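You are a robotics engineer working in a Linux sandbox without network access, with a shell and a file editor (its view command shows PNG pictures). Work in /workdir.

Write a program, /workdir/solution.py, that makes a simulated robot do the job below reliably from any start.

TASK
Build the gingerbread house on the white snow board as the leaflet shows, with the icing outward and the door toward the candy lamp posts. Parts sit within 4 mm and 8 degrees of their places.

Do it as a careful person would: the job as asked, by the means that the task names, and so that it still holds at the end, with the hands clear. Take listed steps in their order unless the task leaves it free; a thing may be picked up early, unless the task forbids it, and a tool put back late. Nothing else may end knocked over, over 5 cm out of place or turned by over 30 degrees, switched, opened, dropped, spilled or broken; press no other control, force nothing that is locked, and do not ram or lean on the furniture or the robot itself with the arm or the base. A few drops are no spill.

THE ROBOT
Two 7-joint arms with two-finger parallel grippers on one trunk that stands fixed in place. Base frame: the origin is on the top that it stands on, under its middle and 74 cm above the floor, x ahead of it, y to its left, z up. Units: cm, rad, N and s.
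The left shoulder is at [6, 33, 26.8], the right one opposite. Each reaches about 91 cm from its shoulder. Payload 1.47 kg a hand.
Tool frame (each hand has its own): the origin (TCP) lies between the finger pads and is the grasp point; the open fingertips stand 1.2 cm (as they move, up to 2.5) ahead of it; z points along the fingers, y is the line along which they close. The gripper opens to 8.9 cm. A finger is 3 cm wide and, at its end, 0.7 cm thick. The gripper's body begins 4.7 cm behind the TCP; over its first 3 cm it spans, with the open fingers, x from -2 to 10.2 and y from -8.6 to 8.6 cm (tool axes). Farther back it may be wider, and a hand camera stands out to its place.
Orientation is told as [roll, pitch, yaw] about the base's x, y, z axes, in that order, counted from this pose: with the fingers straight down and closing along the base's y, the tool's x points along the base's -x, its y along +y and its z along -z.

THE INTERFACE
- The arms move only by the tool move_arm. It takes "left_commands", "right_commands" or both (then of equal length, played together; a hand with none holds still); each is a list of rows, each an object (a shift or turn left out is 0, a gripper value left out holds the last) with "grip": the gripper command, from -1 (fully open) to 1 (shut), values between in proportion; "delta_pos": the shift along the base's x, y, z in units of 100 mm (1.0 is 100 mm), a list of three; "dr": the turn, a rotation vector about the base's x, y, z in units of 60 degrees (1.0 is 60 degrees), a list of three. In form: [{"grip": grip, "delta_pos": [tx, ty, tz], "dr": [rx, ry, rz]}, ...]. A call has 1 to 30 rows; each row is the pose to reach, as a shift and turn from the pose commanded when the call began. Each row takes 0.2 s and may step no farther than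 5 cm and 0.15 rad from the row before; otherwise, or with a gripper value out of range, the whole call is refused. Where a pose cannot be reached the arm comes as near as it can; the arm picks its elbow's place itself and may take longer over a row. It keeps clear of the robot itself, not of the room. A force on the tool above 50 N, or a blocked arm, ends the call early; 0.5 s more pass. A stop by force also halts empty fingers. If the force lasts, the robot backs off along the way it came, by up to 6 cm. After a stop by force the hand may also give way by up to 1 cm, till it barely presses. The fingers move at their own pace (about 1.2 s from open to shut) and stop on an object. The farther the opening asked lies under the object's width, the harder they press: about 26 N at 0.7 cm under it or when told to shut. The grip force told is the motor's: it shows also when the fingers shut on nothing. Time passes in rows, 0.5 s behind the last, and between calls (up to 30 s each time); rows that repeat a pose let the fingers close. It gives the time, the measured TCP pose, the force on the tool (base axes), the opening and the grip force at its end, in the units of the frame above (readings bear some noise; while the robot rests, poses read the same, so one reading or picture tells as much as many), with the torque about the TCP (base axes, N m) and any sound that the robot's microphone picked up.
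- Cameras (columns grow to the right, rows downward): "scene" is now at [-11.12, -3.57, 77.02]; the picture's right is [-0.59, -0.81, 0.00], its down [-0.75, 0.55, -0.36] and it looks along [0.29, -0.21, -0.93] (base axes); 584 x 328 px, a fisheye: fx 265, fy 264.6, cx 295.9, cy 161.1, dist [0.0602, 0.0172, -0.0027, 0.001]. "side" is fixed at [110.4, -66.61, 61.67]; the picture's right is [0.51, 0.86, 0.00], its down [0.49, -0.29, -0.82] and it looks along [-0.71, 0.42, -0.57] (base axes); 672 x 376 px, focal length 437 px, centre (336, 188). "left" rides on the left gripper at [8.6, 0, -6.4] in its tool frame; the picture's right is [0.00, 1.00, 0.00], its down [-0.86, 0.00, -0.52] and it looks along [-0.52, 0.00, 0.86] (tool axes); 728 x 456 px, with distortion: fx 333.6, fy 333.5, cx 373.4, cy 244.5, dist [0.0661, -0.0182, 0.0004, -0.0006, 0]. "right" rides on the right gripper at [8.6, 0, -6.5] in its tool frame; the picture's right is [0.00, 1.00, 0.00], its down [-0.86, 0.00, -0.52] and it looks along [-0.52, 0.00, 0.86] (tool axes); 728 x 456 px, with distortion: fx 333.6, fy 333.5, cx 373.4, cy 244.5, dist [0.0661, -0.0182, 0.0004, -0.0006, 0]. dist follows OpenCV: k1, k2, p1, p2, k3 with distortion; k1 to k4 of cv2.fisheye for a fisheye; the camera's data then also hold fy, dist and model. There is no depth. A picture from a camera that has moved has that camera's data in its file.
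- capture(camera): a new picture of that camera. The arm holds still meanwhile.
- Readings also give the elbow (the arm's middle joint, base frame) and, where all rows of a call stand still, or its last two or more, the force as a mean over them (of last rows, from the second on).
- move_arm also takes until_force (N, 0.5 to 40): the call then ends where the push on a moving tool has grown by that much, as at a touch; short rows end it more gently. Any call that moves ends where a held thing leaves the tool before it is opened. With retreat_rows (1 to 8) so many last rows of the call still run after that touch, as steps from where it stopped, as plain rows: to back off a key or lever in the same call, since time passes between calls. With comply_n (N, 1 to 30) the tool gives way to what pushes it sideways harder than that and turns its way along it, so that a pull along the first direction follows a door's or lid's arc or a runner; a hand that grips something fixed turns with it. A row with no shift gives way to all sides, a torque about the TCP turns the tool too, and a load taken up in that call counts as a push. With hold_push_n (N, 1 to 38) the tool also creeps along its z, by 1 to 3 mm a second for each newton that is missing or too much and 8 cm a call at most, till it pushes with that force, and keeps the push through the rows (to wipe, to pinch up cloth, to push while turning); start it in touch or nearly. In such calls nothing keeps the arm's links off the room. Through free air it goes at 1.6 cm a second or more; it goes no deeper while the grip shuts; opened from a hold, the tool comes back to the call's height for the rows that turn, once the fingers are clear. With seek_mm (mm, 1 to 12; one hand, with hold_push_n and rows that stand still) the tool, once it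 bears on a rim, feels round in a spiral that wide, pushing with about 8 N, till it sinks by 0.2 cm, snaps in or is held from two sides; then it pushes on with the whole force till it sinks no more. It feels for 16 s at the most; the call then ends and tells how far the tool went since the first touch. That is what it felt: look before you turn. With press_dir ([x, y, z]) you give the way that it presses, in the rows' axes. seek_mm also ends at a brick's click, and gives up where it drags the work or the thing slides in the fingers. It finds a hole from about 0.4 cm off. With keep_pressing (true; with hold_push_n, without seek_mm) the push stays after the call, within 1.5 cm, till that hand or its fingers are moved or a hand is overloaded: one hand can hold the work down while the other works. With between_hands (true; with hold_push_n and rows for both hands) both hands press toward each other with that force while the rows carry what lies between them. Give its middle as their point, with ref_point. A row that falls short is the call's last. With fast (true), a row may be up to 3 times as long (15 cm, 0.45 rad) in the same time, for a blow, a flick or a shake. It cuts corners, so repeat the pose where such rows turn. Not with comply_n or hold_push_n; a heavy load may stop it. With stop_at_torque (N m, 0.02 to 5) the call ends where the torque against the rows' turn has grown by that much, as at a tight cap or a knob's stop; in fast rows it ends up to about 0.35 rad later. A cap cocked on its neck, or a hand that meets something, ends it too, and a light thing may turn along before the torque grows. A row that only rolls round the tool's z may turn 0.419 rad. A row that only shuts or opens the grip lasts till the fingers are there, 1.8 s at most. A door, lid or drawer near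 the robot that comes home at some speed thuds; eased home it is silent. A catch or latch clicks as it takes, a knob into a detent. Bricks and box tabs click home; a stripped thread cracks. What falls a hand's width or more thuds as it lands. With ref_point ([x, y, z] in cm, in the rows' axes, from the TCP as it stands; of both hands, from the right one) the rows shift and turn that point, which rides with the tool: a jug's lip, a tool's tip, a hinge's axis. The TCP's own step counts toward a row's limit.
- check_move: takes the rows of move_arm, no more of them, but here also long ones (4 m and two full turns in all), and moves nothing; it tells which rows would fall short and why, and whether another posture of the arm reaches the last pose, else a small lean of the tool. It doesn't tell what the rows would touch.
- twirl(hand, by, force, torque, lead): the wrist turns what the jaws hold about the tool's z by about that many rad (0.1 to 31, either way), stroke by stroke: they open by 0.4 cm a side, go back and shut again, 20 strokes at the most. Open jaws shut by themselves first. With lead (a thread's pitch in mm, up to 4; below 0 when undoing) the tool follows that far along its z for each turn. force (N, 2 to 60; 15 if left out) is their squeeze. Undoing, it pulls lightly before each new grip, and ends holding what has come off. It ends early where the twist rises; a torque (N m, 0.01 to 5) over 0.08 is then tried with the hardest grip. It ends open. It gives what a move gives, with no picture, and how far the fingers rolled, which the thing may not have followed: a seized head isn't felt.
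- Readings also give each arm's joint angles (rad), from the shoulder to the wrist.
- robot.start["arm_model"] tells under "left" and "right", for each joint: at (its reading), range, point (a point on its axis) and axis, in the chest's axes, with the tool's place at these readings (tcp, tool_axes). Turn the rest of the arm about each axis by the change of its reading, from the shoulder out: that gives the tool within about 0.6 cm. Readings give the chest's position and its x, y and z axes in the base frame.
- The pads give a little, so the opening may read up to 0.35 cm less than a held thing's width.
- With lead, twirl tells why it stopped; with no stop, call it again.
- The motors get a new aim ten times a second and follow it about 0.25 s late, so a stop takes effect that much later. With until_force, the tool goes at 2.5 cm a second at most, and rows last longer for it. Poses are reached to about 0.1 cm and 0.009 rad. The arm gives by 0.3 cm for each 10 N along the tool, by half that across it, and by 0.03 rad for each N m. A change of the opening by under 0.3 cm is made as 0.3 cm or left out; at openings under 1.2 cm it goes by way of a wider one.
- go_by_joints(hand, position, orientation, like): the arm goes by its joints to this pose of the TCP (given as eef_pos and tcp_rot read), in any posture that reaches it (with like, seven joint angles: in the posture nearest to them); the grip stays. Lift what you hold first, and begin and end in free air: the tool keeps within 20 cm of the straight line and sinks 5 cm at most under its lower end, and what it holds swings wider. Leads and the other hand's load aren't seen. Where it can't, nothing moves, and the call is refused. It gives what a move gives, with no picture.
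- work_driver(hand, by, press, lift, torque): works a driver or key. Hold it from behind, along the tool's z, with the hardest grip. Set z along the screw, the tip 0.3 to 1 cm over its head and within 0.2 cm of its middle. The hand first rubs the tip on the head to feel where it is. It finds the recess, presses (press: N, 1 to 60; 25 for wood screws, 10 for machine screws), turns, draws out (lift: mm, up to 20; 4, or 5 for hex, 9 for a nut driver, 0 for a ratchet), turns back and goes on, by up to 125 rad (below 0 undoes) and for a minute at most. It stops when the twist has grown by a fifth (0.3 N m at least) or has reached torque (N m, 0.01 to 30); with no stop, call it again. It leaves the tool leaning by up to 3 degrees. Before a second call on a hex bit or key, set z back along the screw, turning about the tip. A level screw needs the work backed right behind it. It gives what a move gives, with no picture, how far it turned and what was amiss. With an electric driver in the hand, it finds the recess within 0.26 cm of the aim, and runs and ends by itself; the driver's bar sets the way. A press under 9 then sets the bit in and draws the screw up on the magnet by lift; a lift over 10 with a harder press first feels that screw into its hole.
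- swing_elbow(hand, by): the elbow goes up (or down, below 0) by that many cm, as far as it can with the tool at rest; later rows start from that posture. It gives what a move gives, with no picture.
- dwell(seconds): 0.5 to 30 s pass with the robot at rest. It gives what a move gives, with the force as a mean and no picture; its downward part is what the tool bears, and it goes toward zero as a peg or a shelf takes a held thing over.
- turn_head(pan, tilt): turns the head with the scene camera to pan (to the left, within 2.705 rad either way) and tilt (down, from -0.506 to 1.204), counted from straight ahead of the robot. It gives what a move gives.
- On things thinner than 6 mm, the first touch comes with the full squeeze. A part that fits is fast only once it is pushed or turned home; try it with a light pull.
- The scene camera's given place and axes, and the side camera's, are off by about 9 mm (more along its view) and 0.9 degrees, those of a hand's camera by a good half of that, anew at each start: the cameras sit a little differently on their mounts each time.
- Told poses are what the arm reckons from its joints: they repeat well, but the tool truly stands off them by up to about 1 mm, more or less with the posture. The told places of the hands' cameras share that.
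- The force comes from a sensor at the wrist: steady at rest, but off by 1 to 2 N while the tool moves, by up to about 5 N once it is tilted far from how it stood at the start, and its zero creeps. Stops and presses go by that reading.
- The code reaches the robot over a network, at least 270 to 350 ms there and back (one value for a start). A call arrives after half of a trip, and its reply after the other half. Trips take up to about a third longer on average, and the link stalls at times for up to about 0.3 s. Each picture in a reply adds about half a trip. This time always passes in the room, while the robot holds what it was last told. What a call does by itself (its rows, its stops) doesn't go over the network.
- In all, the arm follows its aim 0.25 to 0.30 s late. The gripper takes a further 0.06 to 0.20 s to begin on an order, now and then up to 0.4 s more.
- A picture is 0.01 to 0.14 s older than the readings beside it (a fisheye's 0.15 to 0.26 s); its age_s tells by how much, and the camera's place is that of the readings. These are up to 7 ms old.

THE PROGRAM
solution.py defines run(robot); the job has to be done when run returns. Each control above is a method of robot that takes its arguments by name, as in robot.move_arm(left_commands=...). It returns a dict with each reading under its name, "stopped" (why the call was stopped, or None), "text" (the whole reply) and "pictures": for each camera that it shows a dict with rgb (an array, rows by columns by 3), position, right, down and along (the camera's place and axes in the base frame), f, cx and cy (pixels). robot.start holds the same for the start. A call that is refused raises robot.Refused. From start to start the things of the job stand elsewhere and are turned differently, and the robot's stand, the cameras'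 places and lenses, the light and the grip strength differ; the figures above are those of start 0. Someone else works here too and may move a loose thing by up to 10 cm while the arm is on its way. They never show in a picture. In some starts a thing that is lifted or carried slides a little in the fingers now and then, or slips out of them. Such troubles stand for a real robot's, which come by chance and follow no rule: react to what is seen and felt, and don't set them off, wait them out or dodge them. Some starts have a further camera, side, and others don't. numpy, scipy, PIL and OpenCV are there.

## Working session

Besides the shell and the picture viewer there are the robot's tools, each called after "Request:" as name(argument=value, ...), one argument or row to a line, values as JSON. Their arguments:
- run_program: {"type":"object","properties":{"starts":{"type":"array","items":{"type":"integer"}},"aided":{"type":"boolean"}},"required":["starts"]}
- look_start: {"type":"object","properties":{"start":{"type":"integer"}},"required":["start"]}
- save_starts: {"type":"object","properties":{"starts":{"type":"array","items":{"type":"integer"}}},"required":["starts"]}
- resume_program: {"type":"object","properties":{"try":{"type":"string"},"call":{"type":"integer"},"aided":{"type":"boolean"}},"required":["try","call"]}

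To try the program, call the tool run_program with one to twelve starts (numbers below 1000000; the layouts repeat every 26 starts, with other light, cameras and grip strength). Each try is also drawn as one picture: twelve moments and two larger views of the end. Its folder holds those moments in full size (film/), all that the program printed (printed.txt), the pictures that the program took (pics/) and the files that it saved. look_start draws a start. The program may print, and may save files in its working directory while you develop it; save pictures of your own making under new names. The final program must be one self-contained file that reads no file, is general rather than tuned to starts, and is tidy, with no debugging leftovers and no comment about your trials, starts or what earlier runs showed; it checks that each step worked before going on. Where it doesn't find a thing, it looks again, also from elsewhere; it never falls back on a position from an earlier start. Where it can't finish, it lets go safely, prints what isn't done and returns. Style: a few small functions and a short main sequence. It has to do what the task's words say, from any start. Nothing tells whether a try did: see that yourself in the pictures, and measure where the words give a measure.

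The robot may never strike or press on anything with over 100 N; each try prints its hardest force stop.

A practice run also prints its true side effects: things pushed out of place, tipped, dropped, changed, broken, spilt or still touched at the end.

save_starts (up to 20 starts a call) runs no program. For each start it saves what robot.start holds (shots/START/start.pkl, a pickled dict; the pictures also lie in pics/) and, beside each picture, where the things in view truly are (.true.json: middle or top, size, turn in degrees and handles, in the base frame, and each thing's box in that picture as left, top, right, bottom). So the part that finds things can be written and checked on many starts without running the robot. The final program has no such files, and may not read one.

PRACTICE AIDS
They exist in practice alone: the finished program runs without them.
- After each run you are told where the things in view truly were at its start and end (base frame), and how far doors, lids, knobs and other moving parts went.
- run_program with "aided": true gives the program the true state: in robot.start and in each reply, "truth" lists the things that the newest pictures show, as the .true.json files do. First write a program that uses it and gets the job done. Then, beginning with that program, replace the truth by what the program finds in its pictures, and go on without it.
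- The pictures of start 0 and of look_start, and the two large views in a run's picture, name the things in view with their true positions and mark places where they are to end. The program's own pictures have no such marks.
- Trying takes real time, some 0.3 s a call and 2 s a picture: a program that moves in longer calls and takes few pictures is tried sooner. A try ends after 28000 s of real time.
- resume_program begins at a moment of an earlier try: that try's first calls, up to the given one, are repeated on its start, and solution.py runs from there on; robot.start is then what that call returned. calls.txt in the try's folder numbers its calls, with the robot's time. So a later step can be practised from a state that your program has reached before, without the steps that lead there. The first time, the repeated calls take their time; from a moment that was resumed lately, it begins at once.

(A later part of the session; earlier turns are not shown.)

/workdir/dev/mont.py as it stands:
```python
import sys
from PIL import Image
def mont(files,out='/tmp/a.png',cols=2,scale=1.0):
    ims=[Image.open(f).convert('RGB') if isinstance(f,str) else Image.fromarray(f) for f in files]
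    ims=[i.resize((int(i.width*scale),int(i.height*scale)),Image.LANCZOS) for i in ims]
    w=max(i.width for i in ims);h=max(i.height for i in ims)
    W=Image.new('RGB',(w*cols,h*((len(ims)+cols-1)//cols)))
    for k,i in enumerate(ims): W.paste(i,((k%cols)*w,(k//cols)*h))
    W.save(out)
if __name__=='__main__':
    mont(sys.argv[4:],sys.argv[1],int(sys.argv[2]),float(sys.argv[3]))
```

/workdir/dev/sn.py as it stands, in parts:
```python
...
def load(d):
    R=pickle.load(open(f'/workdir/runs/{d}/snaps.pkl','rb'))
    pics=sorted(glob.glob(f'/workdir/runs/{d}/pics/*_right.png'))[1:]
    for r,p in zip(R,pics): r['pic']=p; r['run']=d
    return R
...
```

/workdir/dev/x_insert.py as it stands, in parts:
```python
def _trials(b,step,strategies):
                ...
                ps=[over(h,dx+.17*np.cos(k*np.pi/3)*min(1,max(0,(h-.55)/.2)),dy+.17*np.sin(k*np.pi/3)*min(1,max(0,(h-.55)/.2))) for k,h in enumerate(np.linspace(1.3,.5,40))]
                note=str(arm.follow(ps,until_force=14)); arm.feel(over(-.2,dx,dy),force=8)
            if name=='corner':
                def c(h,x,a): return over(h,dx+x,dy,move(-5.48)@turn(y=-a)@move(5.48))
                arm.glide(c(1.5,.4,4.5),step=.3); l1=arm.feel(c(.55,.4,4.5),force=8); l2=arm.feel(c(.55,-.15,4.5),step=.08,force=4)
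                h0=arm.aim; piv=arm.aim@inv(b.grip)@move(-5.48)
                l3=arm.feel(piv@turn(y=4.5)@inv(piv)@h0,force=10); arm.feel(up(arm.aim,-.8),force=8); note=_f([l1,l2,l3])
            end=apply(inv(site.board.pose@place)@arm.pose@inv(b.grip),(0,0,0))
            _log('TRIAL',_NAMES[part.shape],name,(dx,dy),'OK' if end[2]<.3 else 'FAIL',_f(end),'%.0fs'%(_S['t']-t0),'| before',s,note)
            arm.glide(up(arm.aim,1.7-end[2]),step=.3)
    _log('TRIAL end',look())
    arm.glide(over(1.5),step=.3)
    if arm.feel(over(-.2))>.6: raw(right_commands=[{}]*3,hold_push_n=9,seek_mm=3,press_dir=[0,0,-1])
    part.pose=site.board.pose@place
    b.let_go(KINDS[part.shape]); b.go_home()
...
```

```bash
cd /workdir/runs && for s in 1 4; do echo == $s; grep -a "TRIAL\|PLAN\|grip \|Error\|REFUSED" 012_start$s/out.txt | sed 's/TRIAL //; s/| before//; s/  */ /g' | cut -c1-230; done
```

```text
== 1
[22 55s] PLAN fir drawback [0] tcp (0.1 -0.0 5.3) z (-0.26 0.00 -0.97) pick lean/twist (0 15) 172 put (0 15) 174 cpu 8
[29 72s] grip 0.2 0.88 18.7
[35 87s] fir press (0, 0) OK (-0.05 -0.01 -0.32) 3s inhand(1122.4 -338.6 -6080.1) tilt0 board[50.2, -21.2]-2.0 
[39 95s] fir press (0.15, 0) OK (0.15 -0.00 -0.36) 3s inhand(1152.2 -357.6 -6073.4) tilt0 board[50.2, -21.2]-2.0 
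[43 102s] fir press (-0.15, 0) OK (-0.17 -0.01 -0.30) 3s inhand(1107.8 -374.5 -6080.6) tilt0 board[50.2, -21.2]-2.0 
[47 110s] fir press (0, 0.15) OK (0.03 0.14 -0.30) 3s inhand(1108.1 -374.5 -6080.7) tilt0 board[50.2, -21.2]-2.0 
[51 117s] fir press (0, -0.15) OK (-0.01 -0.16 -0.30) 3s inhand(1119.6 -370.1 -6078.8) tilt0 board[50.2, -21.2]-2.0 
[55 124s] fir press (0.25, 0.15) OK (0.24 0.16 -0.33) 3s inhand(1123.0 -359.7 -6078.7) tilt0 board[50.2, -21.2]-2.0 
[59 132s] fir press (-0.25, -0.15) OK (-0.27 -0.15 -0.36) 3s inhand(1119.0 -371.3 -6078.8) tilt0 board[50.2, -21.2]-2.0 
[63 139s] fir seek (0, 0) OK (-0.01 -0.03 -0.21) 3s inhand(1135.1 -366.4 -6076.2) tilt0 board[50.2, -21.2]-2.0 
[67 146s] fir seek (0.15, 0) OK (0.13 -0.05 -0.18) 3s inhand(1132.3 -374.4 -6076.1) tilt0 board[50.2, -21.2]-2.0 
[71 153s] fir seek (-0.15, 0) OK (-0.16 0.01 -0.22) 3s inhand(1135.0 -365.4 -6076.1) tilt0 board[50.2, -21.2]-2.0 
[75 161s] fir seek (0, 0.15) OK (0.00 0.17 -0.22) 3s inhand(1132.4 -374.5 -6076.1) tilt0 board[50.2, -21.2]-2.0 
[79 168s] fir seek (0, -0.15) OK (0.03 -0.15 -0.16) 3s inhand(1134.7 -361.1 -6076.5) tilt0 board[50.2, -21.2]-2.0 
[83 176s] fir seek (0.25, 0.15) OK (0.21 0.13 -0.25) 3s inhand(1132.3 -374.3 -6076.1) tilt0 board[50.2, -21.2]-2.0 
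[87 183s] fir seek (-0.25, -0.15) OK (-0.26 -0.13 -0.28) 3s inhand(1122.5 -372.3 -6078.1) tilt0 board[50.2, -21.2]-2.0 
[93 199s] fir dither (0, 0) OK (-0.03 -0.01 -0.18) 11s inhand(1120.4 -379.9 -6078.1) tilt0 board[50.2, -21.2]-2.0 True
[99 214s] fir dither (0.15, 0) OK (0.09 0.02 -0.15) 11s inhand(1135.4 -371.0 -6075.7) tilt0 board[50.2, -21.2]-2.0 True
[105 230s] fir dither (-0.15, 0) OK (-0.10 0.01 -0.24) 12s inhand(1120.1 -380.0 -6077.9) tilt0 board[50.2, -21.2]-2.0 True
[111 246s] fir dither (0, 0.15) OK (-0.02 0.11 -0.19) 12s inhand(1109.0 -359.9 -6081.4) tilt0 board[50.2, -21.2]-2.0 True
[117 262s] fir dither (0, -0.15) OK (0.07 -0.20 -0.15) 12s inhand(1108.9 -360.0 -6081.3) tilt0 board[50.2, -21.2]-2.0 True
[123 277s] fir dither (0.25, 0.15) OK (0.25 0.14 -0.18) 12s inhand(1109.6 -357.5 -6081.3) tilt0 board[50.2, -21.2]-2.0 True
[129 293s] fir dither (-0.25, -0.15) OK (-0.23 -0.18 -0.22) 12s inhand(1102.5 -360.1 -6082.4) tilt0 board[50.2, -21.2]-2.0 True
[131 295s] end inhand(1109.9 -357.5 -6081.3) tilt0 board[50.2, -21.2]-2.0
[138 310s] PLAN lamp drawback [0] tcp (0.0 -0.0 4.9) z (-0.00 0.00 -1.00) pick lean/twist (-0 -0) 98 put (-0 0) 188 cpu 14
[145 328s] grip 1.07 1.57 14.8
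[151 343s] lamp press (0, 0) OK (0.09 -0.10 0.10) 3s inhand(-0.1 0.1 -0.1) tilt1 board[50.2, -21.2]-2.0 
[155 350s] lamp press (0.15, 0) OK (0.18 -0.10 0.07) 3s inhand(-0.2 0.1 -0.1) tilt1 board[50.2, -21.2]-2.0 
[160 360s] lamp press (-0.15, 0) OK (-0.04 -0.02 0.08) 5s inhand(-0.2 0.0 -0.1) tilt1 board[50.2, -21.2]-2.0 
[164 367s] lamp press (0, 0.15) OK (0.01 0.06 0.05) 3s inhand(-0.0 0.1 -0.1) tilt5 board[50.2, -21.2]-2.0 
[169 376s] lamp press (0, -0.15) OK (0.06 -0.13 0.01) 5s inhand(-0.1 0.0 -0.1) tilt3 board[50.2, -21.2]-2.0 
[174 384s] lamp press (0.25, 0.15) FAIL (0.34 0.04 1.14) 5s inhand(-0.2 0.1 -0.0) tilt1 board[50.2, -21.2]-2.0 
[179 393s] lamp press (-0.25, -0.15) FAIL (0.04 -0.40 1.03) 5s inhand(-0.3 0.3 0.1) tilt7 board[50.2, -21.2]-2.0 
[185 406s] lamp seek (0, 0) OK (0.13 0.02 -0.71) 10s inhand(-0.5 0.4 0.2) tilt14 board[50.2, -21.2]-2.0 stopped in row 3 (right hand): it sank and bears again, or is held from two sides; the commanded pose is now the measured one
[189 414s] lamp seek (0.15, 0) OK (0.16 0.01 -0.24) 3s inhand(-0.8 0.7 0.5) tilt32 board[50.2, -21.2]-2.0 
[193 421s] lamp seek (-0.15, 0) OK (-0.17 0.00 -0.22) 3s inhand(-0.8 0.7 0.4) tilt31 board[50.2, -21.2]-2.0 
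[197 428s] lamp seek (0, 0.15) OK (-0.06 0.14 -0.22) 3s inhand(-0.8 0.7 0.5) tilt31 board[50.2, -21.2]-2.0 
[201 436s] lamp seek (0, -0.15) OK (-0.04 -0.13 -0.26) 3s inhand(-0.8 0.7 0.6) tilt31 board[50.2, -21.2]-2.0 
[205 443s] lamp seek (0.25, 0.15) OK (0.29 0.23 -0.25) 3s inhand(-0.7 0.7 0.5) tilt31 board[50.2, -21.2]-2.0 
[209 451s] lamp seek (-0.25, -0.15) OK (-0.26 -0.11 -0.22) 3s inhand(-0.8 0.7 0.5) tilt31 board[50.2, -21.2]-2.0 
[215 466s] lamp dither (0, 0) OK (-0.06 0.03 -0.23) 11s inhand(-0.8 0.7 0.4) tilt31 board[50.2, -21.2]-2.0 True
[221 482s] lamp dither (0.15, 0) OK (0.13 0.01 -0.21) 12s inhand(-0.8 0.7 0.5) tilt31 board[50.2, -21.2]-2.0 True
[227 497s] lamp dither (-0.15, 0) OK (-0.09 -0.01 -0.19) 12s inhand(-0.7 0.7 0.5) tilt31 board[50.2, -21.2]-2.0 True
[233 513s] lamp dither (0, 0.15) OK (0.03 0.16 -0.22) 11s inhand(-0.8 0.7 0.4) tilt31 board[50.2, -21.2]-2.0 True
[239 528s] lamp dither (0, -0.15) OK (0.03 -0.09 -0.17) 12s inhand(-0.8 0.7 0.4) tilt31 board[50.2, -21.2]-2.0 True
[245 544s] lamp dither (0.25, 0.15) OK (0.22 0.18 -0.29) 12s inhand(-0.7 0.7 0.5) tilt31 board[50.2, -21.2]-2.0 True
[251 560s] lamp dither (-0.25, -0.15) OK (-0.21 -0.15 -0.18) 12s inhand(-0.8 0.8 0.5) tilt31 board[50.2, -21.2]-2.0 True
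[253 562s] end inhand(-0.8 0.7 0.5) tilt31 board[50.2, -21.2]-2.0
[259 576s] PLAN window drawback [0] tcp (-0.6 0.0 8.2) z (0.34 0.00 -0.94) pick lean/twist (0 -20) 288 put (1 20) 158 cpu 16
[268 599s] grip 0.2 0.61 25.2
[280 626s] window corner (0, 0) OK (0.10 -0.02 -0.03) 11s inhand(-0.0 0.1 0.1) tilt0 board[50.2, -21.2]-2.0 (0.03 0.27 0.10)
[288 639s] window corner (0.15, 0) OK (0.05 -0.02 -0.05) 10s inhand(-0.1 0.0 0.1) tilt0 board[50.2, -21.2]-2.0 (0.02 0.13 0.04)
[297 654s] window corner (-0.15, 0) OK (0.00 0.04 -0.02) 11s inhand(-0.0 0.1 0.0) tilt0 board[50.2, -21.2]-2.0 (0.06 0.39 0.06)
[306 669s] window corner (0, 0.15) OK (0.04 0.11 -0.05) 11s inhand(-0.1 0.1 0.0) tilt0 board[50.3, -21.2]-2.0 (0.02 0.25 0.09)
[315 684s] window corner (0, -0.15) OK (-0.05 -0.12 -0.01) 11s inhand(-0.0 0.1 0.1) tilt1 board[50.3, -21.3]-2.0 (0.06 0.22 0.06)
[323 698s] window corner (0.25, 0.15) OK (0.07 0.07 -0.03) 10s inhand(-0.0 0.1 0.0) tilt0 board[50.4, -21.3]-3.0 (0.10 0.07 0.05)
[331 711s] window corner (-0.25, -0.15) OK (0.08 -0.12 0.02) 9s inhand(-0.1 0.1 0.1) tilt0 board[50.4, -21.3]-3.0 (0.06 0.50 0.07)
[336 719s] window press (0, 0) FAIL (0.02 -0.03 0.88) 4s inhand(-0.1 0.0 0.1) tilt0 board[50.4, -21.3]-3.0 
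[340 725s] window press (0.15, 0) OK (0.09 -0.05 -0.03) 3s inhand(-0.0 0.1 0.0) tilt0 board[50.4, -21.3]-3.0 
[345 733s] window press (-0.15, 0) FAIL (-0.09 0.03 1.06) 4s inhand(0.0 0.0 -0.0) tilt0 board[50.4, -21.3]-3.0 
[350 741s] window press (0, 0.15) FAIL (-0.03 0.11 0.93) 4s inhand(-0.1 0.1 0.1) tilt0 board[50.4, -21.3]-3.0 
[355 748s] window press (0, -0.15) FAIL (-0.02 -0.15 0.89) 4s inhand(-0.0 0.1 0.0) tilt0 board[50.4, -21.3]-3.0 
[359 755s] window press (0.25, 0.15) OK (0.18 0.06 -0.02) 3s inhand(-0.0 0.1 0.0) tilt0 board[50.4, -21.3]-3.0 
[364 763s] window press (-0.25, -0.15) FAIL (-0.31 -0.16 1.09) 4s inhand(-0.0 0.1 0.1) tilt0 board[50.3, -21.4]-2.0 
[370 773s] window seek (0, 0) OK (0.22 0.02 -0.05) 7s inhand(-0.1 0.0 0.1) tilt1 board[50.3, -21.4]-2.0 stopped in row 3 (right hand): it sank and bears again, or is held from two sides; the commanded pose is now the measured one
[375 781s] window seek (0.15, 0) OK (0.16 -0.02 -0.06) 4s inhand(-0.0 0.0 0.1) tilt1 board[50.3, -21.4]-2.0 
[381 792s] window seek (-0.15, 0) OK (0.15 -0.01 -0.10) 7s inhand(-0.0 0.1 0.1) tilt1 board[50.3, -21.4]-2.0 stopped in row 3 (right hand): it sank and bears again, or is held from two sides; the commanded pose is now the measured
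[387 804s] window seek (0, 0.15) OK (0.17 0.02 -0.11) 8s inhand(-0.0 0.1 0.2) tilt0 board[50.3, -21.4]-2.0 stopped in row 3 (right hand): it sank and bears again, or is held from two sides; the commanded pose is now the measured o
[393 817s] window seek (0, -0.15) OK (0.18 -0.06 -0.14) 9s inhand(-0.1 0.1 0.1) tilt0 board[50.3, -21.4]-2.0 stopped in row 3 (right hand): it sank and bears again, or is held from two sides; the commanded pose is now the measured
[397 824s] window seek (0.25, 0.15) OK (0.23 0.07 -0.08) 3s inhand(-0.1 0.1 0.2) tilt0 board[50.3, -21.4]-2.0 
[403 839s] window seek (-0.25, -0.15) FAIL (-0.21 -0.11 0.36) 8s inhand(-0.1 0.1 0.1) tilt0 board[50.3, -21.4]-2.0 stopped in row 3 (right hand): it sank and bears again, or is held from two sides; the commanded pose is now the me
[409 854s] window dither (0, 0) FAIL (0.07 0.05 0.68) 11s inhand(-0.1 0.0 0.3) tilt7 board[50.3, -21.4]-2.0 True
[415 868s] window dither (0.15, 0) FAIL (0.14 0.04 0.66) 11s inhand(-0.1 0.1 0.2) tilt3 board[50.3, -21.4]-2.0 True
[421 883s] window dither (-0.15, 0) FAIL (-0.21 -0.02 0.54) 11s inhand(-0.1 0.0 0.3) tilt3 board[50.3, -21.4]-2.0 True
[427 898s] window dither (0, 0.15) FAIL (-0.01 0.12 0.55) 11s inhand(-0.1 0.1 0.3) tilt5 board[50.3, -21.4]-2.0 True
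[433 913s] window dither (0, -0.15) FAIL (0.04 -0.17 0.49) 12s inhand(-0.1 0.1 0.2) tilt4 board[50.3, -21.4]-2.0 True
[439 928s] window dither (0.25, 0.15) FAIL (0.22 0.11 0.51) 11s inhand(-0.1 0.1 0.3) tilt5 board[50.3, -21.4]-2.0 True
[445 943s] window dither (-0.25, -0.15) FAIL (-0.22 -0.11 0.44) 11s inhand(-0.1 0.1 0.3) tilt5 board[50.3, -21.5]-2.0 True
[447 944s] end inhand(-0.2 0.1 0.3) tilt6 board[50.3, -21.5]-2.0
[453 972s] setback the arm stopped on its way
== 4
[22 57s] PLAN fir drawback [0] tcp (0.1 -0.0 5.3) z (-0.26 0.00 -0.97) pick lean/twist (-0 15) 171 put (-1 15) 180 cpu 9
[29 74s] grip 0.2 1.03 27.5
[35 90s] fir press (0, 0) OK (0.02 -0.03 -0.31) 3s inhand(1112.1 -459.8 -6074.0) tilt0 board[49.1, -23.0]3.0 
[39 97s] fir press (0.15, 0) OK (0.18 0.05 -0.28) 3s inhand(1111.7 -448.6 -6074.9) tilt0 board[49.1, -23.0]3.0 
[43 105s] fir press (-0.15, 0) OK (-0.13 0.04 -0.28) 3s inhand(1081.2 -490.0 -6077.1) tilt0 board[49.1, -23.0]3.0 
[47 112s] fir press (0, 0.15) OK (0.02 0.20 -0.28) 4s inhand(1116.0 -438.8 -6074.8) tilt0 board[49.1, -23.0]3.0 
[51 120s] fir press (0, -0.15) OK (-0.03 -0.21 -0.32) 3s inhand(1081.4 -495.7 -6076.7) tilt0 board[49.1, -23.0]3.0 
[55 128s] fir press (0.25, 0.15) OK (0.27 0.17 -0.30) 4s inhand(1111.6 -448.5 -6074.9) tilt0 board[49.1, -23.0]3.0 
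[59 135s] fir press (-0.25, -0.15) OK (-0.24 -0.17 -0.30) 3s inhand(1081.9 -487.9 -6077.2) tilt0 board[49.1, -23.0]3.0 
[63 142s] fir seek (0, 0) OK (-0.03 0.02 -0.22) 3s inhand(1106.7 -446.2 -6076.0) tilt0 board[49.1, -23.0]3.0 
[67 150s] fir seek (0.15, 0) OK (0.13 0.00 -0.19) 3s inhand(1070.0 -487.8 -6079.4) tilt0 board[49.1, -23.0]3.0 
[71 157s] fir seek (-0.15, 0) OK (-0.21 -0.03 -0.18) 3s inhand(1099.8 -447.5 -6077.1) tilt0 board[49.1, -23.0]3.0 
[75 165s] fir seek (0, 0.15) OK (0.07 0.17 -0.26) 3s inhand(1100.1 -447.5 -6077.1) tilt0 board[49.1, -23.0]3.0 
[79 172s] fir seek (0, -0.15) OK (0.01 -0.14 -0.20) 3s inhand(1070.1 -488.0 -6079.4) tilt0 board[49.1, -23.0]3.0 
[83 180s] fir seek (0.25, 0.15) OK (0.22 0.15 -0.22) 3s inhand(1099.9 -447.5 -6077.1) tilt0 board[49.1, -23.0]3.0 
[87 187s] fir seek (-0.25, -0.15) OK (-0.23 -0.13 -0.26) 3s inhand(1099.7 -447.7 -6077.1) tilt0 board[49.1, -23.0]3.0 
[93 203s] fir dither (0, 0) OK (0.04 0.02 -0.22) 12s inhand(1100.2 -447.4 -6077.1) tilt0 board[49.1, -23.0]3.0 True
[99 219s] fir dither (0.15, 0) OK (0.14 -0.06 -0.24) 12s inhand(1071.0 -485.7 -6079.3) tilt0 board[49.1, -23.0]3.0 True
[105 234s] fir dither (-0.15, 0) OK (-0.16 0.02 -0.24) 12s inhand(1106.8 -445.3 -6076.0) tilt0 board[49.1, -23.0]3.0 True
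[111 250s] fir dither (0, 0.15) OK (0.01 0.11 -0.19) 12s inhand(1107.7 -449.9 -6075.6) tilt0 board[49.1, -23.0]3.0 True
[117 266s] fir dither (0, -0.15) OK (0.01 -0.17 -0.25) 12s inhand(1107.5 -450.0 -6075.5) tilt0 board[49.1, -23.0]3.0 True
[123 282s] fir dither (0.25, 0.15) OK (0.26 0.13 -0.23) 12s inhand(1107.0 -445.2 -6076.0) tilt0 board[49.1, -23.0]3.0 True
[129 297s] fir dither (-0.25, -0.15) OK (-0.26 -0.14 -0.22) 12s inhand(1112.6 -457.7 -6074.0) tilt0 board[49.1, -23.0]3.0 True
[131 300s] end inhand(1070.1 -500.1 -6078.4) tilt0 board[49.1, -23.0]3.0
[138 315s] PLAN lamp drawback [0] tcp (-0.0 -0.0 4.9) z (0.00 0.00 -1.00) pick lean/twist (0 1) 165 put (-0 0) 180 cpu 17
[145 338s] grip 1.07 1.56 14.5
[151 352s] lamp press (0, 0) OK (-0.01 -0.10 -0.02) 4s inhand(-0.1 -0.0 0.0) tilt0 board[49.1, -23.0]3.0 
[155 359s] lamp press (0.15, 0) OK (0.10 -0.04 -0.04) 3s inhand(0.0 0.0 0.0) tilt1 board[49.1, -23.0]3.0 
[160 368s] lamp press (-0.15, 0) OK (-0.11 -0.04 -0.08) 5s inhand(-0.1 -0.0 0.0) tilt1 board[49.1, -23.0]3.0 
[164 376s] lamp press (0, 0.15) OK (0.05 0.08 -0.06) 3s inhand(0.0 0.0 0.1) tilt2 board[49.1, -23.0]3.0 
[169 384s] lamp press (0, -0.15) OK (0.02 -0.15 -0.05) 5s inhand(-0.0 -0.0 0.1) tilt1 board[49.1, -23.0]3.0 
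[173 392s] lamp press (0.25, 0.15) OK (0.31 0.08 -0.10) 3s inhand(-0.1 0.0 0.1) tilt0 board[49.1, -23.0]3.0 
[178 400s] lamp press (-0.25, -0.15) FAIL (-0.14 -0.19 1.06) 4s inhand(-0.1 -0.1 0.2) tilt4 board[49.1, -23.0]3.0 
[184 411s] lamp seek (0, 0) OK (-0.19 -0.16 -0.15) 7s inhand(-0.0 0.0 0.1) tilt1 board[49.1, -23.0]3.0 stopped in row 3 (right hand): it sank and bears again, or is held from two sides; the commanded pose is now the measured one
[190 430s] lamp seek (0.15, 0) OK (0.01 -0.03 -0.45) 15s inhand(0.1 0.1 0.2) tilt4 board[49.1, -23.0]3.0 stopped in row 3 (right hand): it sank and bears again, or is held from two sides; the commanded pose is now the measured one
[196 441s] lamp seek (-0.15, 0) OK (-0.26 -0.22 -0.50) 7s inhand(0.0 -0.0 0.4) tilt3 board[49.1, -23.1]3.0 stopped in row 3 (right hand): it sank and bears again, or is held from two sides; the commanded pose is now the measured o
[202 467s] lamp seek (0, 0.15) OK (-0.19 0.04 0.07) 22s inhand(0.1 0.1 0.5) tilt6 board[49.1, -23.1]3.0 None
[203 469s] setback the arm stopped on its way
[228 528s] PLAN window drawback [0] tcp (-0.6 0.0 8.2) z (0.34 0.00 -0.94) pick lean/twist (0 -20) 288 put (-1 20) 163 cpu 20
[237 552s] grip 0.2 0.55 26.2
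[249 580s] window corner (0, 0) OK (-0.05 0.01 0.08) 12s inhand(0.1 -0.0 -0.0) tilt0 board[49.1, -23.1]3.0 (0.04 0.17 0.07)
[258 597s] window corner (0.15, 0) OK (0.01 0.02 0.09) 13s inhand(0.0 -0.0 -0.0) tilt0 board[49.1, -23.1]3.0 (0.13 0.03 0.12)
[268 614s] window corner (-0.15, 0) OK (-0.16 -0.00 0.06) 14s inhand(0.1 -0.0 -0.1) tilt0 board[49.1, -23.1]3.0 (0.06 0.18 0.03)
[277 630s] window corner (0, 0.15) OK (-0.05 0.09 0.08) 12s inhand(0.0 -0.1 -0.1) tilt0 board[49.2, -23.1]2.0 (0.10 0.12 0.04)
[286 645s] window corner (0, -0.15) OK (-0.12 -0.11 0.07) 12s inhand(-0.0 -0.0 -0.0) tilt0 board[49.2, -23.1]2.0 (0.07 0.14 0.04)
[295 661s] window corner (0.25, 0.15) OK (0.05 0.11 0.06) 11s inhand(0.1 -0.0 -0.0) tilt0 board[49.3, -23.1]2.0 (0.05 0.03 0.09)
[304 676s] window corner (-0.25, -0.15) OK (-0.07 -0.13 0.06) 12s inhand(0.0 -0.1 -0.1) tilt0 board[49.3, -23.1]2.0 (0.08 0.34 0.11)
[309 685s] window press (0, 0) OK (0.02 0.00 0.04) 5s inhand(0.0 -0.0 -0.1) tilt1 board[49.3, -23.1]2.0 
[314 694s] window press (0.15, 0) OK (0.04 0.03 0.04) 5s inhand(0.0 -0.0 -0.1) tilt0 board[49.3, -23.1]2.0 
[319 702s] window press (-0.15, 0) FAIL (-0.08 0.04 1.00) 4s inhand(0.0 -0.0 -0.0) tilt0 board[49.3, -23.1]2.0 
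[323 709s] window press (0, 0.15) OK (-0.01 0.08 0.05) 3s inhand(-0.0 -0.0 -0.0) tilt0 board[49.3, -23.1]2.0 
[328 718s] window press (0, -0.15) OK (-0.01 -0.12 0.05) 5s inhand(0.0 -0.0 0.0) tilt0 board[49.3, -23.1]2.0 
[332 725s] window press (0.25, 0.15) OK (0.10 0.07 0.03) 3s inhand(0.0 -0.1 -0.0) tilt0 board[49.3, -23.1]2.0 
[337 733s] window press (-0.25, -0.15) FAIL (-0.18 -0.14 1.08) 4s inhand(0.0 0.0 -0.0) tilt1 board[49.1, -23.2]3.0 
[343 743s] window seek (0, 0) OK (-0.02 -0.01 0.06) 6s inhand(0.0 -0.1 -0.0) tilt0 board[49.1, -23.2]3.0 
[348 751s] window seek (0.15, 0) OK (0.08 0.01 0.06) 5s inhand(-0.0 0.0 -0.1) tilt0 board[49.1, -23.2]3.0 
[354 762s] window seek (-0.15, 0) OK (0.07 0.04 0.02) 7s inhand(0.1 -0.0 -0.1) tilt0 board[49.1, -23.2]3.0 stopped in row 3 (right hand): it sank and bears again, or is held from two sides; the commanded pose is now the measured o
[360 772s] window seek (0, 0.15) OK (0.18 0.00 0.02) 7s inhand(-0.1 -0.1 0.0) tilt1 board[49.1, -23.2]3.0 stopped in row 3 (right hand): it sank and bears again, or is held from two sides; the commanded pose is now the measured on
[366 782s] window seek (0, -0.15) OK (0.10 -0.15 -0.01) 7s inhand(0.0 0.0 -0.0) tilt1 board[49.1, -23.2]3.0 stopped in row 3 (right hand): it sank and bears again, or is held from two sides; the commanded pose is now the measured 
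[372 809s] window seek (0.25, 0.15) OK (0.12 0.04 -0.07) 23s inhand(0.0 -0.0 -0.0) tilt0 board[49.1, -23.2]3.0 None
[373 811s] setback the arm stopped on its way
```

```bash
cd /workdir/runs && python3 - <<'E'
import pickle
for s in (1,4):
    st,c=pickle.load(open(f'012_start{s}/calls.pkl','rb'))
    for i in (27,28,29):
        n,k,r=c[i]; print(s,i,n,str(k)[:70],r['right_eef_pos'],r['right_grip_width'],r['right_finger_force'],r['right_contact_force'],r['stopped'],[l for l in r['text'].split('\n') if 'sound' in l.lower() or 'hear' in l.lower()])
E
grep -a -i "fir" 005_start1/printed.txt 006_start*/printed.txt 007_start10[0-3]/printed.txt 009_start2*/printed.txt 008_*/printed.txt | cut -c1-210 | head -30; grep -n -i "fir" 007_start100/solution.py | cut -c1-220 | head
```

```text
1 27 move_arm {'right_commands': [{'delta_pos': [-0.004539875721091491, -5.206546986 [23.66, -29.23, 6.26] 2.21 0.0 [-0.3, 0.3, 0.9] None []
1 28 move_arm {'right_commands': [{'grip': 0.9550561797752809}]} [23.65, -29.23, 6.24] 0.88 18.7 [-0.4, 0.3, 0.6] None ['heard: crash']
1 29 move_arm {'right_commands': [{'delta_pos': [0.0, 0.0, 0.05], 'dr': [0.0, 0.0, 0 [23.65, -29.26, 9.25] 0.88 18.1 [-0.2, 0.4, 0.5] None []
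4 27 move_arm {'right_commands': [{'delta_pos': [-0.005017240857067407, 6.1770030035 [23.62, -29.28, 6.29] 2.23 0.1 [-0.4, 0.0, 0.1] None []
4 28 move_arm {'right_commands': [{'grip': 0.9550561797752809}]} [23.61, -29.27, 6.26] 1.03 27.5 [-0.5, -0.1, 0.2] None ['heard: crash']
4 29 move_arm {'right_commands': [{'delta_pos': [0.0, 0.0, 0.042857142857142885], 'd [23.59, -29.26, 9.31] 1.03 27.8 [-0.1, -0.1, -0.1] None []
```

```bash
cd /workdir/runs && ls 005_start1 006_start4 007_start100 009_start209; for d in 003_start13 004_start0 005_start1 006_start4 007_start100 009_start209; do echo == $d; grep -n -i "fir" $d/solution.py | cut -c1-200 | head -6; done; grep -a -l "crash" */calls.txt */printed.txt; head -c 1500 006_start4/printed.txt
```

```text
005_start1:
calls.txt
film
film.png
log.pkl
pics
printed.txt
solution.py

006_start4:
calls.txt
film
film.png
pics
printed.txt
solution.py

007_start100:
calls.txt
film
film.png
log.pkl
out.txt
pics
printed.txt
solution.py

009_start209:
calls.txt
film
film.png
log.pkl
out.txt
pics
printed.txt
solution.py
== 003_start13
== 004_start0
== 005_start1
== 006_start4
== 007_start100
== 009_start209
left go [38.92 -3.97 40.  ] err [-0.03  0.07 -0.03] [0. 0. 0.] None [0.744, 0.094, 0.106, 1.436, -0.009, 1.613, -2.293] [-0.1, -0.2, -0.2] 1.4
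right go [ 38.95 -50.92  35.  ] err [-0.01  0.   -0.05] [0. 0. 0.] None [-1.138, -0.41, 0.506, 2.037, 0.195, 1.47, 2.456] [0.1, 0.2, -0.4] 2.5
right joints [ 60 -25  25] err [0.03 0.   0.04] [0.003 0.002 0.002] None [0.122, 0.244, 0.026, 1.67, -0.003, 1.229, 0.147] 6.3
right go [ 71.87 -20.2    8.62] err [-0.01  0.03  0.08] [-0.005 -0.    -0.003] None [0.204, 0.667, 0.0, 1.597, -0.098, 0.625, 0.279] [-0.2, 0.1, -0.2] 11.2
right go [ 71.87 -20.2    4.62] err [ 0.02  0.   -0.12] [ 0.002 -0.003 -0.003] None [0.202, 0.738, -0.002, 1.611, -0.098, 0.534, 0.283] [0.0, 0.0, -0.4] 14.6
right go [ 71.87 -20.2    7.62] err [-0.05 -0.01 -1.95] [ 0.001 -0.002 -0.   ] stopped in row 1 (right hand): the held thing left the tool; the commanded pose is now the measured one [0.201, 0.716, 0.0, 1.613, -0.098, 0.559, 0.278] [-0.1, 0.1, -0.8] 17.9
right go [ 71.87 -20.2    4.67] err [-0.05 -0.03  0.  ] [ 0.001 -0.003 -0.001] None [0.202, 0.735, -0.002, 1.613, -0.099, 0.538, 0.281] [-0.1, 0.1, -1.1] 20.1
right go [ 71.87 -20.2   10.62] err [0.01 0.06 0.  ] [-0.    -0.    -0.001] None [0.199, 0.637, 0.005, 1.588, -0.091, 0.663, 0.269] [0.1, -0.2, -0.5] 23.1



                                                                                                                                                                                                         grep: 003_start13/solution.py: No such file or directory
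```

```bash
cd /workdir/dev && python3 - <<'E'
import glob,numpy as np
from PIL import Image
from mont import mont
ims=[]
for s in (1,4):
    p=sorted(glob.glob(f'/workdir/runs/012_start{s}/pics/*_right.png'))
    ims+=[np.array(Image.open(q).convert('RGB')) for q in p[9:11]]
mont(ims,'/tmp/a.png',2)
E
```

```text
(no output)
```

View /tmp/a.png

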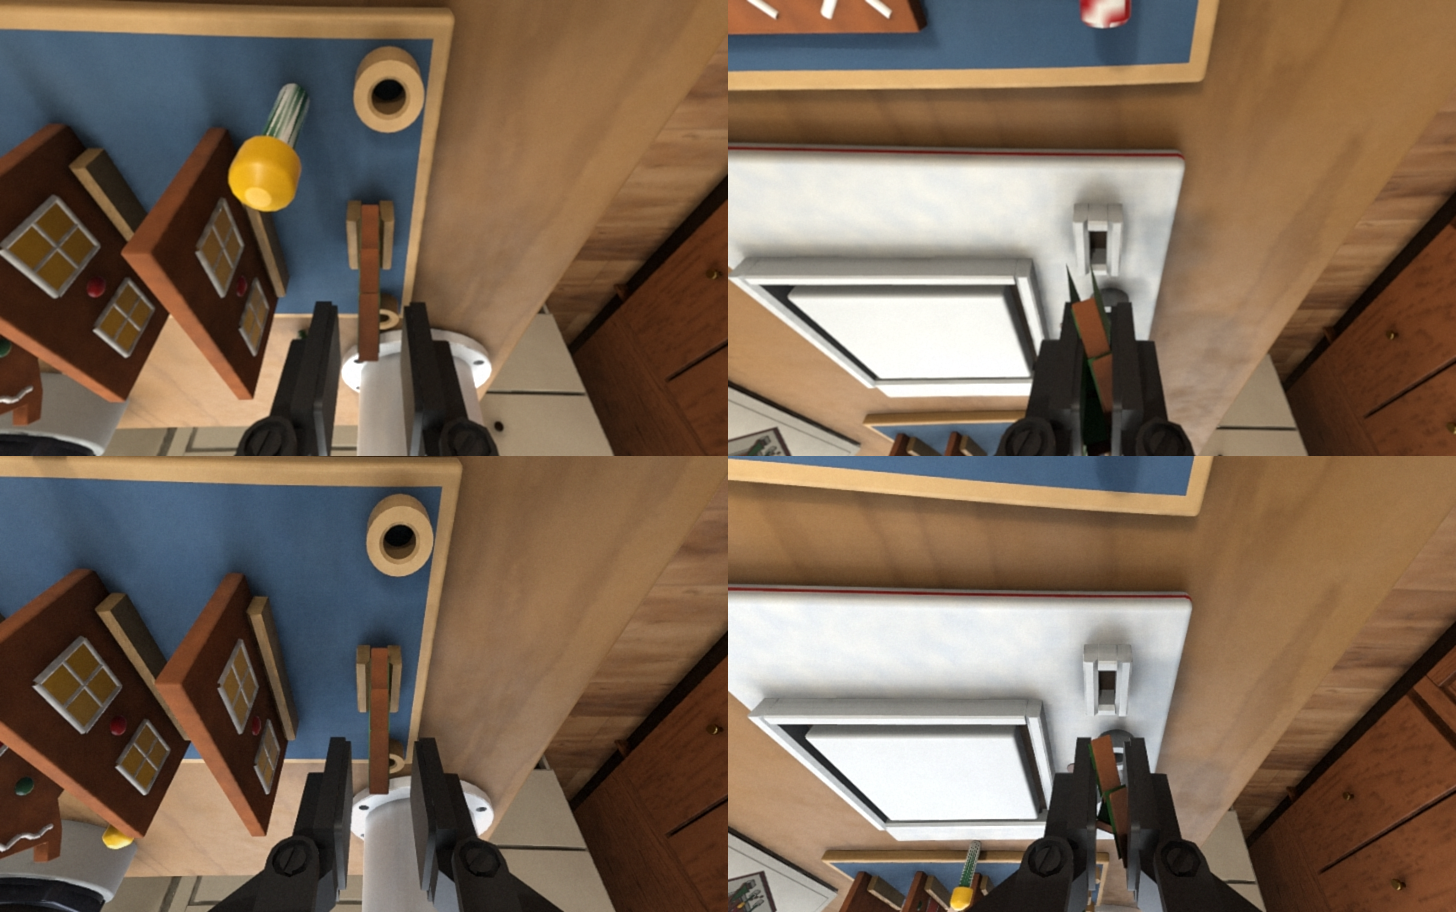

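```bash
cd /workdir/runs && sed -n 1,200p 009_start209/solution.py | cut -c1-230 | tail -48; head -30 009_start209/out.txt | cut -c1-200; grep -a -i -h "cookie\|tree" 00[5-9]*/out.txt | cut -c1-200 | head
```

```text
        s.st['r']=r
        pp,Q=s.pose()
        print(s.hand,'joints',np.round(p,2),'err',np.round(pp-p,2),np.round(Rot.from_matrix(Q@R.T).as_rotvec(),3),r['stopped'],s.get('joint angles'),r['t'])
        return r
LOG=[]
def cap(robot,cam,tag=''):
    r=robot.capture(camera=cam); r=dict(r); r['tag']=tag; LOG.append(r); return r
def save(): pickle.dump(LOG,open('log.pkl','wb'))
def camview(target,dist,yaw,pitch):
    # tool pose whose camera looks at target from dist; pitch: extra tilt toward the camera's forward direction
    R=rpy(0,-D(pitch),D(yaw)); al=R@np.array([-.52,0,.854])
    c=np.array(target)-al*dist
    return c-R@np.array([8.6,0,-6.5]),R
def Rz(d): return Rot.from_euler('z',d,degrees=True).as_matrix()
def g(w): return float(np.clip(1-2*w/8.9,-1,1))
def run(robot):
    st={'r':robot.start}
    L=Arm(robot,'left',st); A=Arm(robot,'right',st)
    p,R=L.pose(); L.go([p[0],p[1],40],R); L.go([30,30,42],R)
    p,R=A.pose(); A.go([p[0],p[1],35],R)
    A.joints([45,-25,32],rpy(0,0,D(90)),[.2,0,0,1.8,0,1.2,1.77])
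    def shot(tag):
        r=cap(robot,'right',tag); r['tcp']=A.pose(); r['w']=A.get('grip_width'); return r
    for tg,yaw,pt,d in (((70,-13,0),70,-10,40),((50,-19,0),100,-10,30),((24,-18,0),130,0,36),((18,-21,0),200,-15,36),((50,-19,0),190,-15,28),((42,-21,0),260,-10,32),((70,-15,0),290,-15,38)):
        A.go(*camview(tg,d,yaw,pt)); r=shot('survey')
    tr=robot.capture(camera='side')['truth']
    A.go([45,-22,25],rpy(0,0,D(200)))
    for t in sorted([t for t in tr if 'lamp' in t['name']],key=lambda t:-t['centre'][0]):
        c=np.array(t['centre']); az=np.degrees(np.arctan2(c[1]+33,c[0]-6))
        A.go(*camview(c,24,az+180,0)); shot('lamp')
        A.go(*camview(c,22,az+140,0)); shot('lamp')
    A.go([45,-30,32],rpy(0,0,D(90)))
    if robot.start['right_eef_pos'][0]==40.1:
        L.go([45,-5,42],rpy(0,0,0)); L.go([45,-8,28],rpy(0,0,0))
        A.go([45,-34,40],rpy(0,-D(59),D(90)))
        for yaw in (0,90):
            L.go([45,-8,28],rpy(0,0,D(yaw)))
            for w in (8.9,2.5,.7):
                st['r']=robot.move_arm(left_commands=[{'grip':g(w)}]); r=shot('hand'); r['left']=L.pose(); r['lw']=L.get('grip_width')
_run=run
def run(robot):
    import sys
    o=sys.stdout; sys.stdout=open('out.txt','w')
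    try: _run(robot)
    except Exception as e:
        import traceback; traceback.print_exc(file=sys.stdout)
    sys.stdout.close(); sys.stdout=o
    save()
left go [38.91 -4.49 40.  ] err [-0.02  0.03  0.05] [0. 0. 0.] None [0.754, 0.108, 0.106, 1.415, -0.012, 1.618, -2.283] [-0.1, -0.2, -0.1] 1.3
left go [30 30 42] err [ 0.    0.   -0.08] [-0.004 -0.002 -0.   ] None [0.567, -0.759, -0.23, 2.091, -0.159, 1.791, -2.779] [-0.2, 0.1, 0.2] 4.6
right go [ 36.85 -51.17  35.  ] err [-0.02  0.03  0.04] [ 0.    -0.002 -0.002] None [-1.012, -0.443, 0.372, 2.086, 0.157, 1.473, 2.45] [-0.3, 0.3, 0.0] 5.9
right joints [ 45 -25  32] err [ 0.05  0.02 -0.05] [-0.003  0.004  0.003] None [0.182, -0.271, 0.021, 2.058, 0.002, 1.358, 1.768] 8.3
right go [ 67.53 -19.78  29.36] err [-0.04 -0.03 -0.05] [ 0.    -0.003 -0.001] None [0.26, 0.754, 0.019, 0.757, -0.157, 1.728, 2.18] [-0.2, -0.3, -0.6] 10.8
right go [ 50.62 -22.52  20.05] err [-0.    0.04  0.09] [-0.    -0.007 -0.002] None [0.225, 0.003, 0.084, 2.119, -0.202, 1.045, 1.812] [-0.4, -0.5, -0.3] 13.7
right go [ 30.51 -25.75  24.24] err [-0.02 -0.02 -0.04] [ 0.001  0.007 -0.002] None [0.318, -0.784, -0.026, 2.642, -0.016, 1.288, 1.178] [-0.2, 0.1, 0.2] 16.6
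right go [ 21.29 -19.8   26.04] err [ 0.   -0.01  0.04] [-0.003 -0.004  0.004] None [0.82, -1.314, 0.026, 2.854, -0.099, 1.37, 0.485] [0.6, 0.3, 0.0] 20.1
right go [ 51.23 -18.78  18.36] err [ 0.04 -0.02  0.02] [-0.     0.002 -0.004] None [0.688, -0.094, -0.37, 2.36, -0.124, 0.616, 0.236] [0.0, 0.2, -0.1] 23.8
right go [ 42.75 -16.76  21.91] err [-0.07  0.07  0.04] [0.001 0.002 0.006] None [0.92, -0.328, -0.538, 2.384, -0.023, 0.949, -0.99] [0.4, 0.6, 0.2] 27.2
right go [ 68.61 -11.18  27.96] err [-0.01  0.06  0.06] [-0.003 -0.002 -0.004] None [0.408, 0.873, -0.473, 0.663, 0.613, 1.71, -1.763] [0.3, 0.9, 1.2] 30.5
right go [ 45 -22  25] err [ 0.01 -0.21 -0.14] [ 0.008 -0.007 -0.001] None [1.063, -0.321, -0.719, 2.225, -0.223, 1.161, 0.11] [-0.3, -0.2, -0.3] 35.1
right go [ 33.34 -25.58  17.8 ] err [0.06 0.12 0.05] [-0.003  0.003  0.004] None [0.871, -0.709, -0.562, 2.709, -0.403, 1.098, 0.349] [-0.1, 0.2, 0.0] 36.9
right go [ 32.18 -27.79  16.09] err [-0.05 -0.07 -0.01] [ 0.004 -0.002 -0.005] None [0.649, -0.726, -0.452, 2.805, -0.34, 1.035, 0.916] [-0.2, 0.2, 0.1] 39.4
right go [ 13.41 -20.78  16.8 ] err [-0.    0.03  0.  ] [-0.007 -0.006  0.006] None [1.255, -1.419, -0.185, 3.058, -0.192, 1.506, 0.208] [0.3, 0.0, -0.1] 43.3
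right go [ 14.09 -23.19  15.09] err [-0.01  0.02 -0.01] [ 0.003 -0.004 -0.001] None [0.988, -1.574, -0.098, 3.143, -0.101, 1.567, 0.663] [0.1, 0.5, -0.1] 45.9
right go [ 45 -30  32] err [ 0.07  0.01 -0.04] [ 0.002 -0.005 -0.004] None [0.353, -0.311, -0.237, 2.086, -0.072, 1.354, 1.717] [0.0, 0.3, -0.1] 50.4
   TRUE [('ow board', [46.9, -17.3, 1.2], -2.0, 0), ('ow gable', [24.6, -7.1, 6.5], 0.0, 0), ('or gable', [24.6, -12.7, 6.5], 0.0, 0), ('ide wall', [24.6, -18.3, 4.2], 0.0, 0), ('ide wall', [24.6, -23
   TRUE [('ow board', [46.9, -17.3, 1.2], -2.0, 0), ('ow gable', [46.8, -9.3, 7.2], 178.0, 5), ('or gable', [24.6, -12.7, 6.5], 0.0, 0), ('ide wall', [24.6, -18.3, 4.2], 0.0, 0), ('ide wall', [24.6, -
   TRUE [('ow board', [46.9, -17.3, 1.2], -2.0, 0), ('ow gable', [46.8, -9.3, 7.2], 178.0, 5), ('or gable', [46.8, -20.2, 6.7], -2.0, 0), ('ide wall', [24.6, -18.3, 4.2], 0.0, 0), ('ide wall', [24.6, 
   TRUE [('ow board', [46.9, -17.3, 1.2], -2.0, 0), ('ow gable', [46.8, -9.3, 7.1], 178.0, 5), ('or gable', [46.8, -20.2, 6.7], -2.0, 0), ('ide wall', [52.1, -15.0, 4.4], 88.0, 0), ('ide wall', [24.6,
   TRUE [('ow board', [46.9, -17.3, 1.2], -2.0, 0), ('ow gable', [47.1, -9.3, 6.7], 178.0, 0), ('or gable', [46.8, -20.2, 6.7], -2.0, 0), ('ide wall', [52.1, -15.0, 4.4], 88.0, 0), ('ide wall', [41.9,
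   TRUE [('ow board', [46.9, -17.3, 1.2], -2.0, 0), ('ow gable', [47.1, -9.3, 6.7], 178.0, 0), ('or gable', [46.8, -20.2, 6.7], -2.0, 0), ('ide wall', [52.1, -15.0, 4.4], 88.0, 0), ('ide wall', [41.9,
   TRUE [('ow board', [46.9, -17.3, 1.2], -2.0, 0), ('ow gable', [47.2, -9.3, 6.7], 178.0, 0), ('or gable', [46.8, -20.2, 6.7], -2.0, 0), ('ide wall', [52.1, -15.0, 4.4], 88.0, 0), ('ide wall', [41.9,
   TRUE [('ow board', [46.9, -17.3, 1.2], -2.0, 0), ('ow gable', [47.2, -9.3, 6.7], 178.0, 0), ('or gable', [46.8, -20.2, 6.7], -2.0, 0), ('ide wall', [52.1, -15.0, 4.4], 88.0, 0), ('ide wall', [41.9,
   TRUE [('ow board', [47.8, -19.2, 1.2], -16.0, 0), ('ow gable', [23.5, -6.8, 6.5], 0.0, 0), ('or gable', [23.5, -12.4, 6.5], 0.0, 0), ('ide wall', [23.5, -18.0, 4.2], 0.0, 0), ('ide wall', [23.5, -2
   TRUE [('ow board', [47.8, -19.2, 1.2], -16.0, 0), ('ow gable', [50.0, -11.5, 6.7], 164.0, 0), ('or gable', [23.5, -12.4, 6.5], 0.0, 0), ('ide wall', [23.5, -18.0, 4.2], 0.0, 0), ('ide wall', [23.5,
```

```bash
cd /workdir/runs && grep -n "g(\|grip" 007_start100/solution.py | cut -c1-190 | tail -14; for s in 100 101 102; do grep -a -v "^right go\|TRUE\|^left" 007_start$s/out.txt | cut -c1-150 | tail -12; done; python3 - <<'E'
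import pickle
for d in ('011_start0','012_start1'):
  st,c=pickle.load(open(f'{d}/calls.pkl','rb')); t=0; n=0
  for name,k,r in c:
    if isinstance(r,dict):
        if name=='move_arm' and 'grip' in k.get('right_commands',[{}])[0] and k['right_commands'][0]['grip']>.6 and n<12: n+=1; print(d,round((1-k['right_commands'][0]['grip'])*4.45,2),r['right_grip_width'],r['right_finger_force'],round(r['t']-t,1))
        t=r.get('t',t)
E
```

```text
28:        if grip is not None:
29:            for r in rows: r['grip']=grip
62:def g(w): return float(np.clip(1-2*w/8.9,-1,1))
71:    def grip(w):
72:        r=robot.move_arm(right_commands=[{'grip':g(w)}]); st['r']=r; print('grip',w,r['right_grip_width'],r['right_finger_force'],r['right_contact_force'],r['stopped'])
94:        turn(np.array([*p[:2],22]),R); grip(2.4); cap(robot,'right','hover '+name)
97:        fine(p+up*5,R); A.go(p,R,until_force=6); grip(0.2); cap(robot,'right','grasp '+name)
108:        grip(2.0); pp,Q=A.pose(); A.go(pp+up*10,Q); cap(robot,'right','done '+name); show(truth('done'),name)
112:        turn(np.array([p[0]-6,p[1],22]),R); grip(4); A.go(p+[-2,0,8],R); cap(robot,'right','hover roof')
115:        A.go(p+up*3,R); A.go(p,R,until_force=5,step=.5); grip(1.45); cap(robot,'right','grasp roof')
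124:        grip(4); pp,Q=A.pose(); A.go(pp-Q[:,2]*2.5,Q); A.go(pp-Q[:,2]*2.5+[-2,0,3],Q); cap(robot,'right','done roof'); show(truth('done'),'d roof')
128:    turn(np.array([p[0]-3,p[1],22]),R); grip(3); A.go(p+up*8,R); cap(robot,'right','hover stick')
131:    A.go(p+up*3,R); A.go(p,R,until_force=5,step=.5); grip(0.7); cap(robot,'right','grasp stick')
137:    grip(2.5); pp,Q=A.pose(); A.go(pp+up*8,Q); cap(robot,'right','done stick'); show(truth('done'),'')
grip 2.0 2.0 0.0 [0.0, 0.2, -1.6] None
grip 4 4.0 0.3 [-0.2, -0.3, -0.5] None
grip 1.45 1.92 12.1 [0.0, -0.9, -0.2] None
goal [ 51.12050718 -14.9458595   10.36142945]
grip 4 3.97 0.2 [-0.3, 2.0, -1.3] None
grip 4 3.97 0.2 [-0.6, -0.8, -0.1] None
grip 1.45 1.92 11.5 [-0.6, -1.0, -0.2] None
goal [ 42.85399031 -14.65718637  10.36142945]
grip 4 3.97 0.2 [-0.8, -1.4, 0.7] None
grip 3 2.96 0.0 [-0.3, 0.1, -0.4] None
grip 0.7 1.12 10.0 [-0.1, 0.1, 0.2] None
grip 2.5 2.48 0.0 [-0.5, -0.2, -0.1] None
grip 2.0 1.99 0.0 [0.2, 0.8, -0.6] None
grip 4 4.01 0.1 [0.2, -0.3, -0.9] None
grip 1.45 1.92 14.6 [0.3, -0.4, -1.2] None
goal [ 52.46465821 -17.93682063  10.36142945]
grip 4 4.05 0.0 [-1.3, 0.3, 1.8] None
grip 4 4.05 0.0 [0.2, -0.2, -1.1] None
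grip 1.45 1.92 13.6 [0.0, -0.5, 1.0] None
goal [ 44.51352857 -15.65687089  10.36142945]
grip 4 4.05 0.0 [0.5, -1.3, -1.1] None
grip 3 3.0 0.1 [-0.4, 0.1, -0.1] None
grip 0.7 1.12 12.5 [-0.3, 0.1, 0.3] None
grip 2.5 2.43 0.0 [-0.4, -0.1, -0.2] None
grip 2.0 2.01 0.1 [-0.1, -0.1, 0.5] None
grip 4 4.01 0.0 [-0.3, 0.0, 0.6] None
grip 1.45 1.9 12.4 [-0.2, 0.1, 0.6] None
goal [ 55.56094979 -18.11987605  10.36142945]
grip 4 3.94 0.0 [0.0, -0.1, 0.2] None
grip 4 3.94 0.0 [-0.2, -0.2, 0.2] None
grip 1.45 1.43 0.0 [-0.6, -0.4, 0.6] None
goal [ 47.30072999 -17.68697628  10.36142945]
grip 4 3.94 0.1 [-0.6, -0.2, 0.3] None
grip 3 2.96 0.1 [0.0, -0.1, 0.2] None
grip 0.7 1.12 9.5 [-0.1, 0.1, 0.2] None
grip 2.5 2.45 0.3 [-0.5, -0.3, 0.6] None
011_start0 0.2 0.61 23.4 1.9
011_start0 0.2 0.58 25.5 2.0
011_start0 0.2 0.65 24.7 1.9
011_start0 0.2 0.61 24.5 2.2
011_start0 0.2 0.61 25.3 2.1
011_start0 0.2 0.61 24.1 2.0
011_start0 0.2 0.61 25.4 2.1
011_start0 0.2 0.61 25.2 2.0
011_start0 0.2 0.61 25.2 2.1
011_start0 1.45 1.91 15.8 1.9
011_start0 1.45 1.4 0.1 1.5
011_start0 1.45 1.91 15.5 2.1
012_start1 0.2 0.88 18.7 2.0
012_start1 1.07 1.57 14.8 2.1
012_start1 0.2 0.61 25.2 1.9
```

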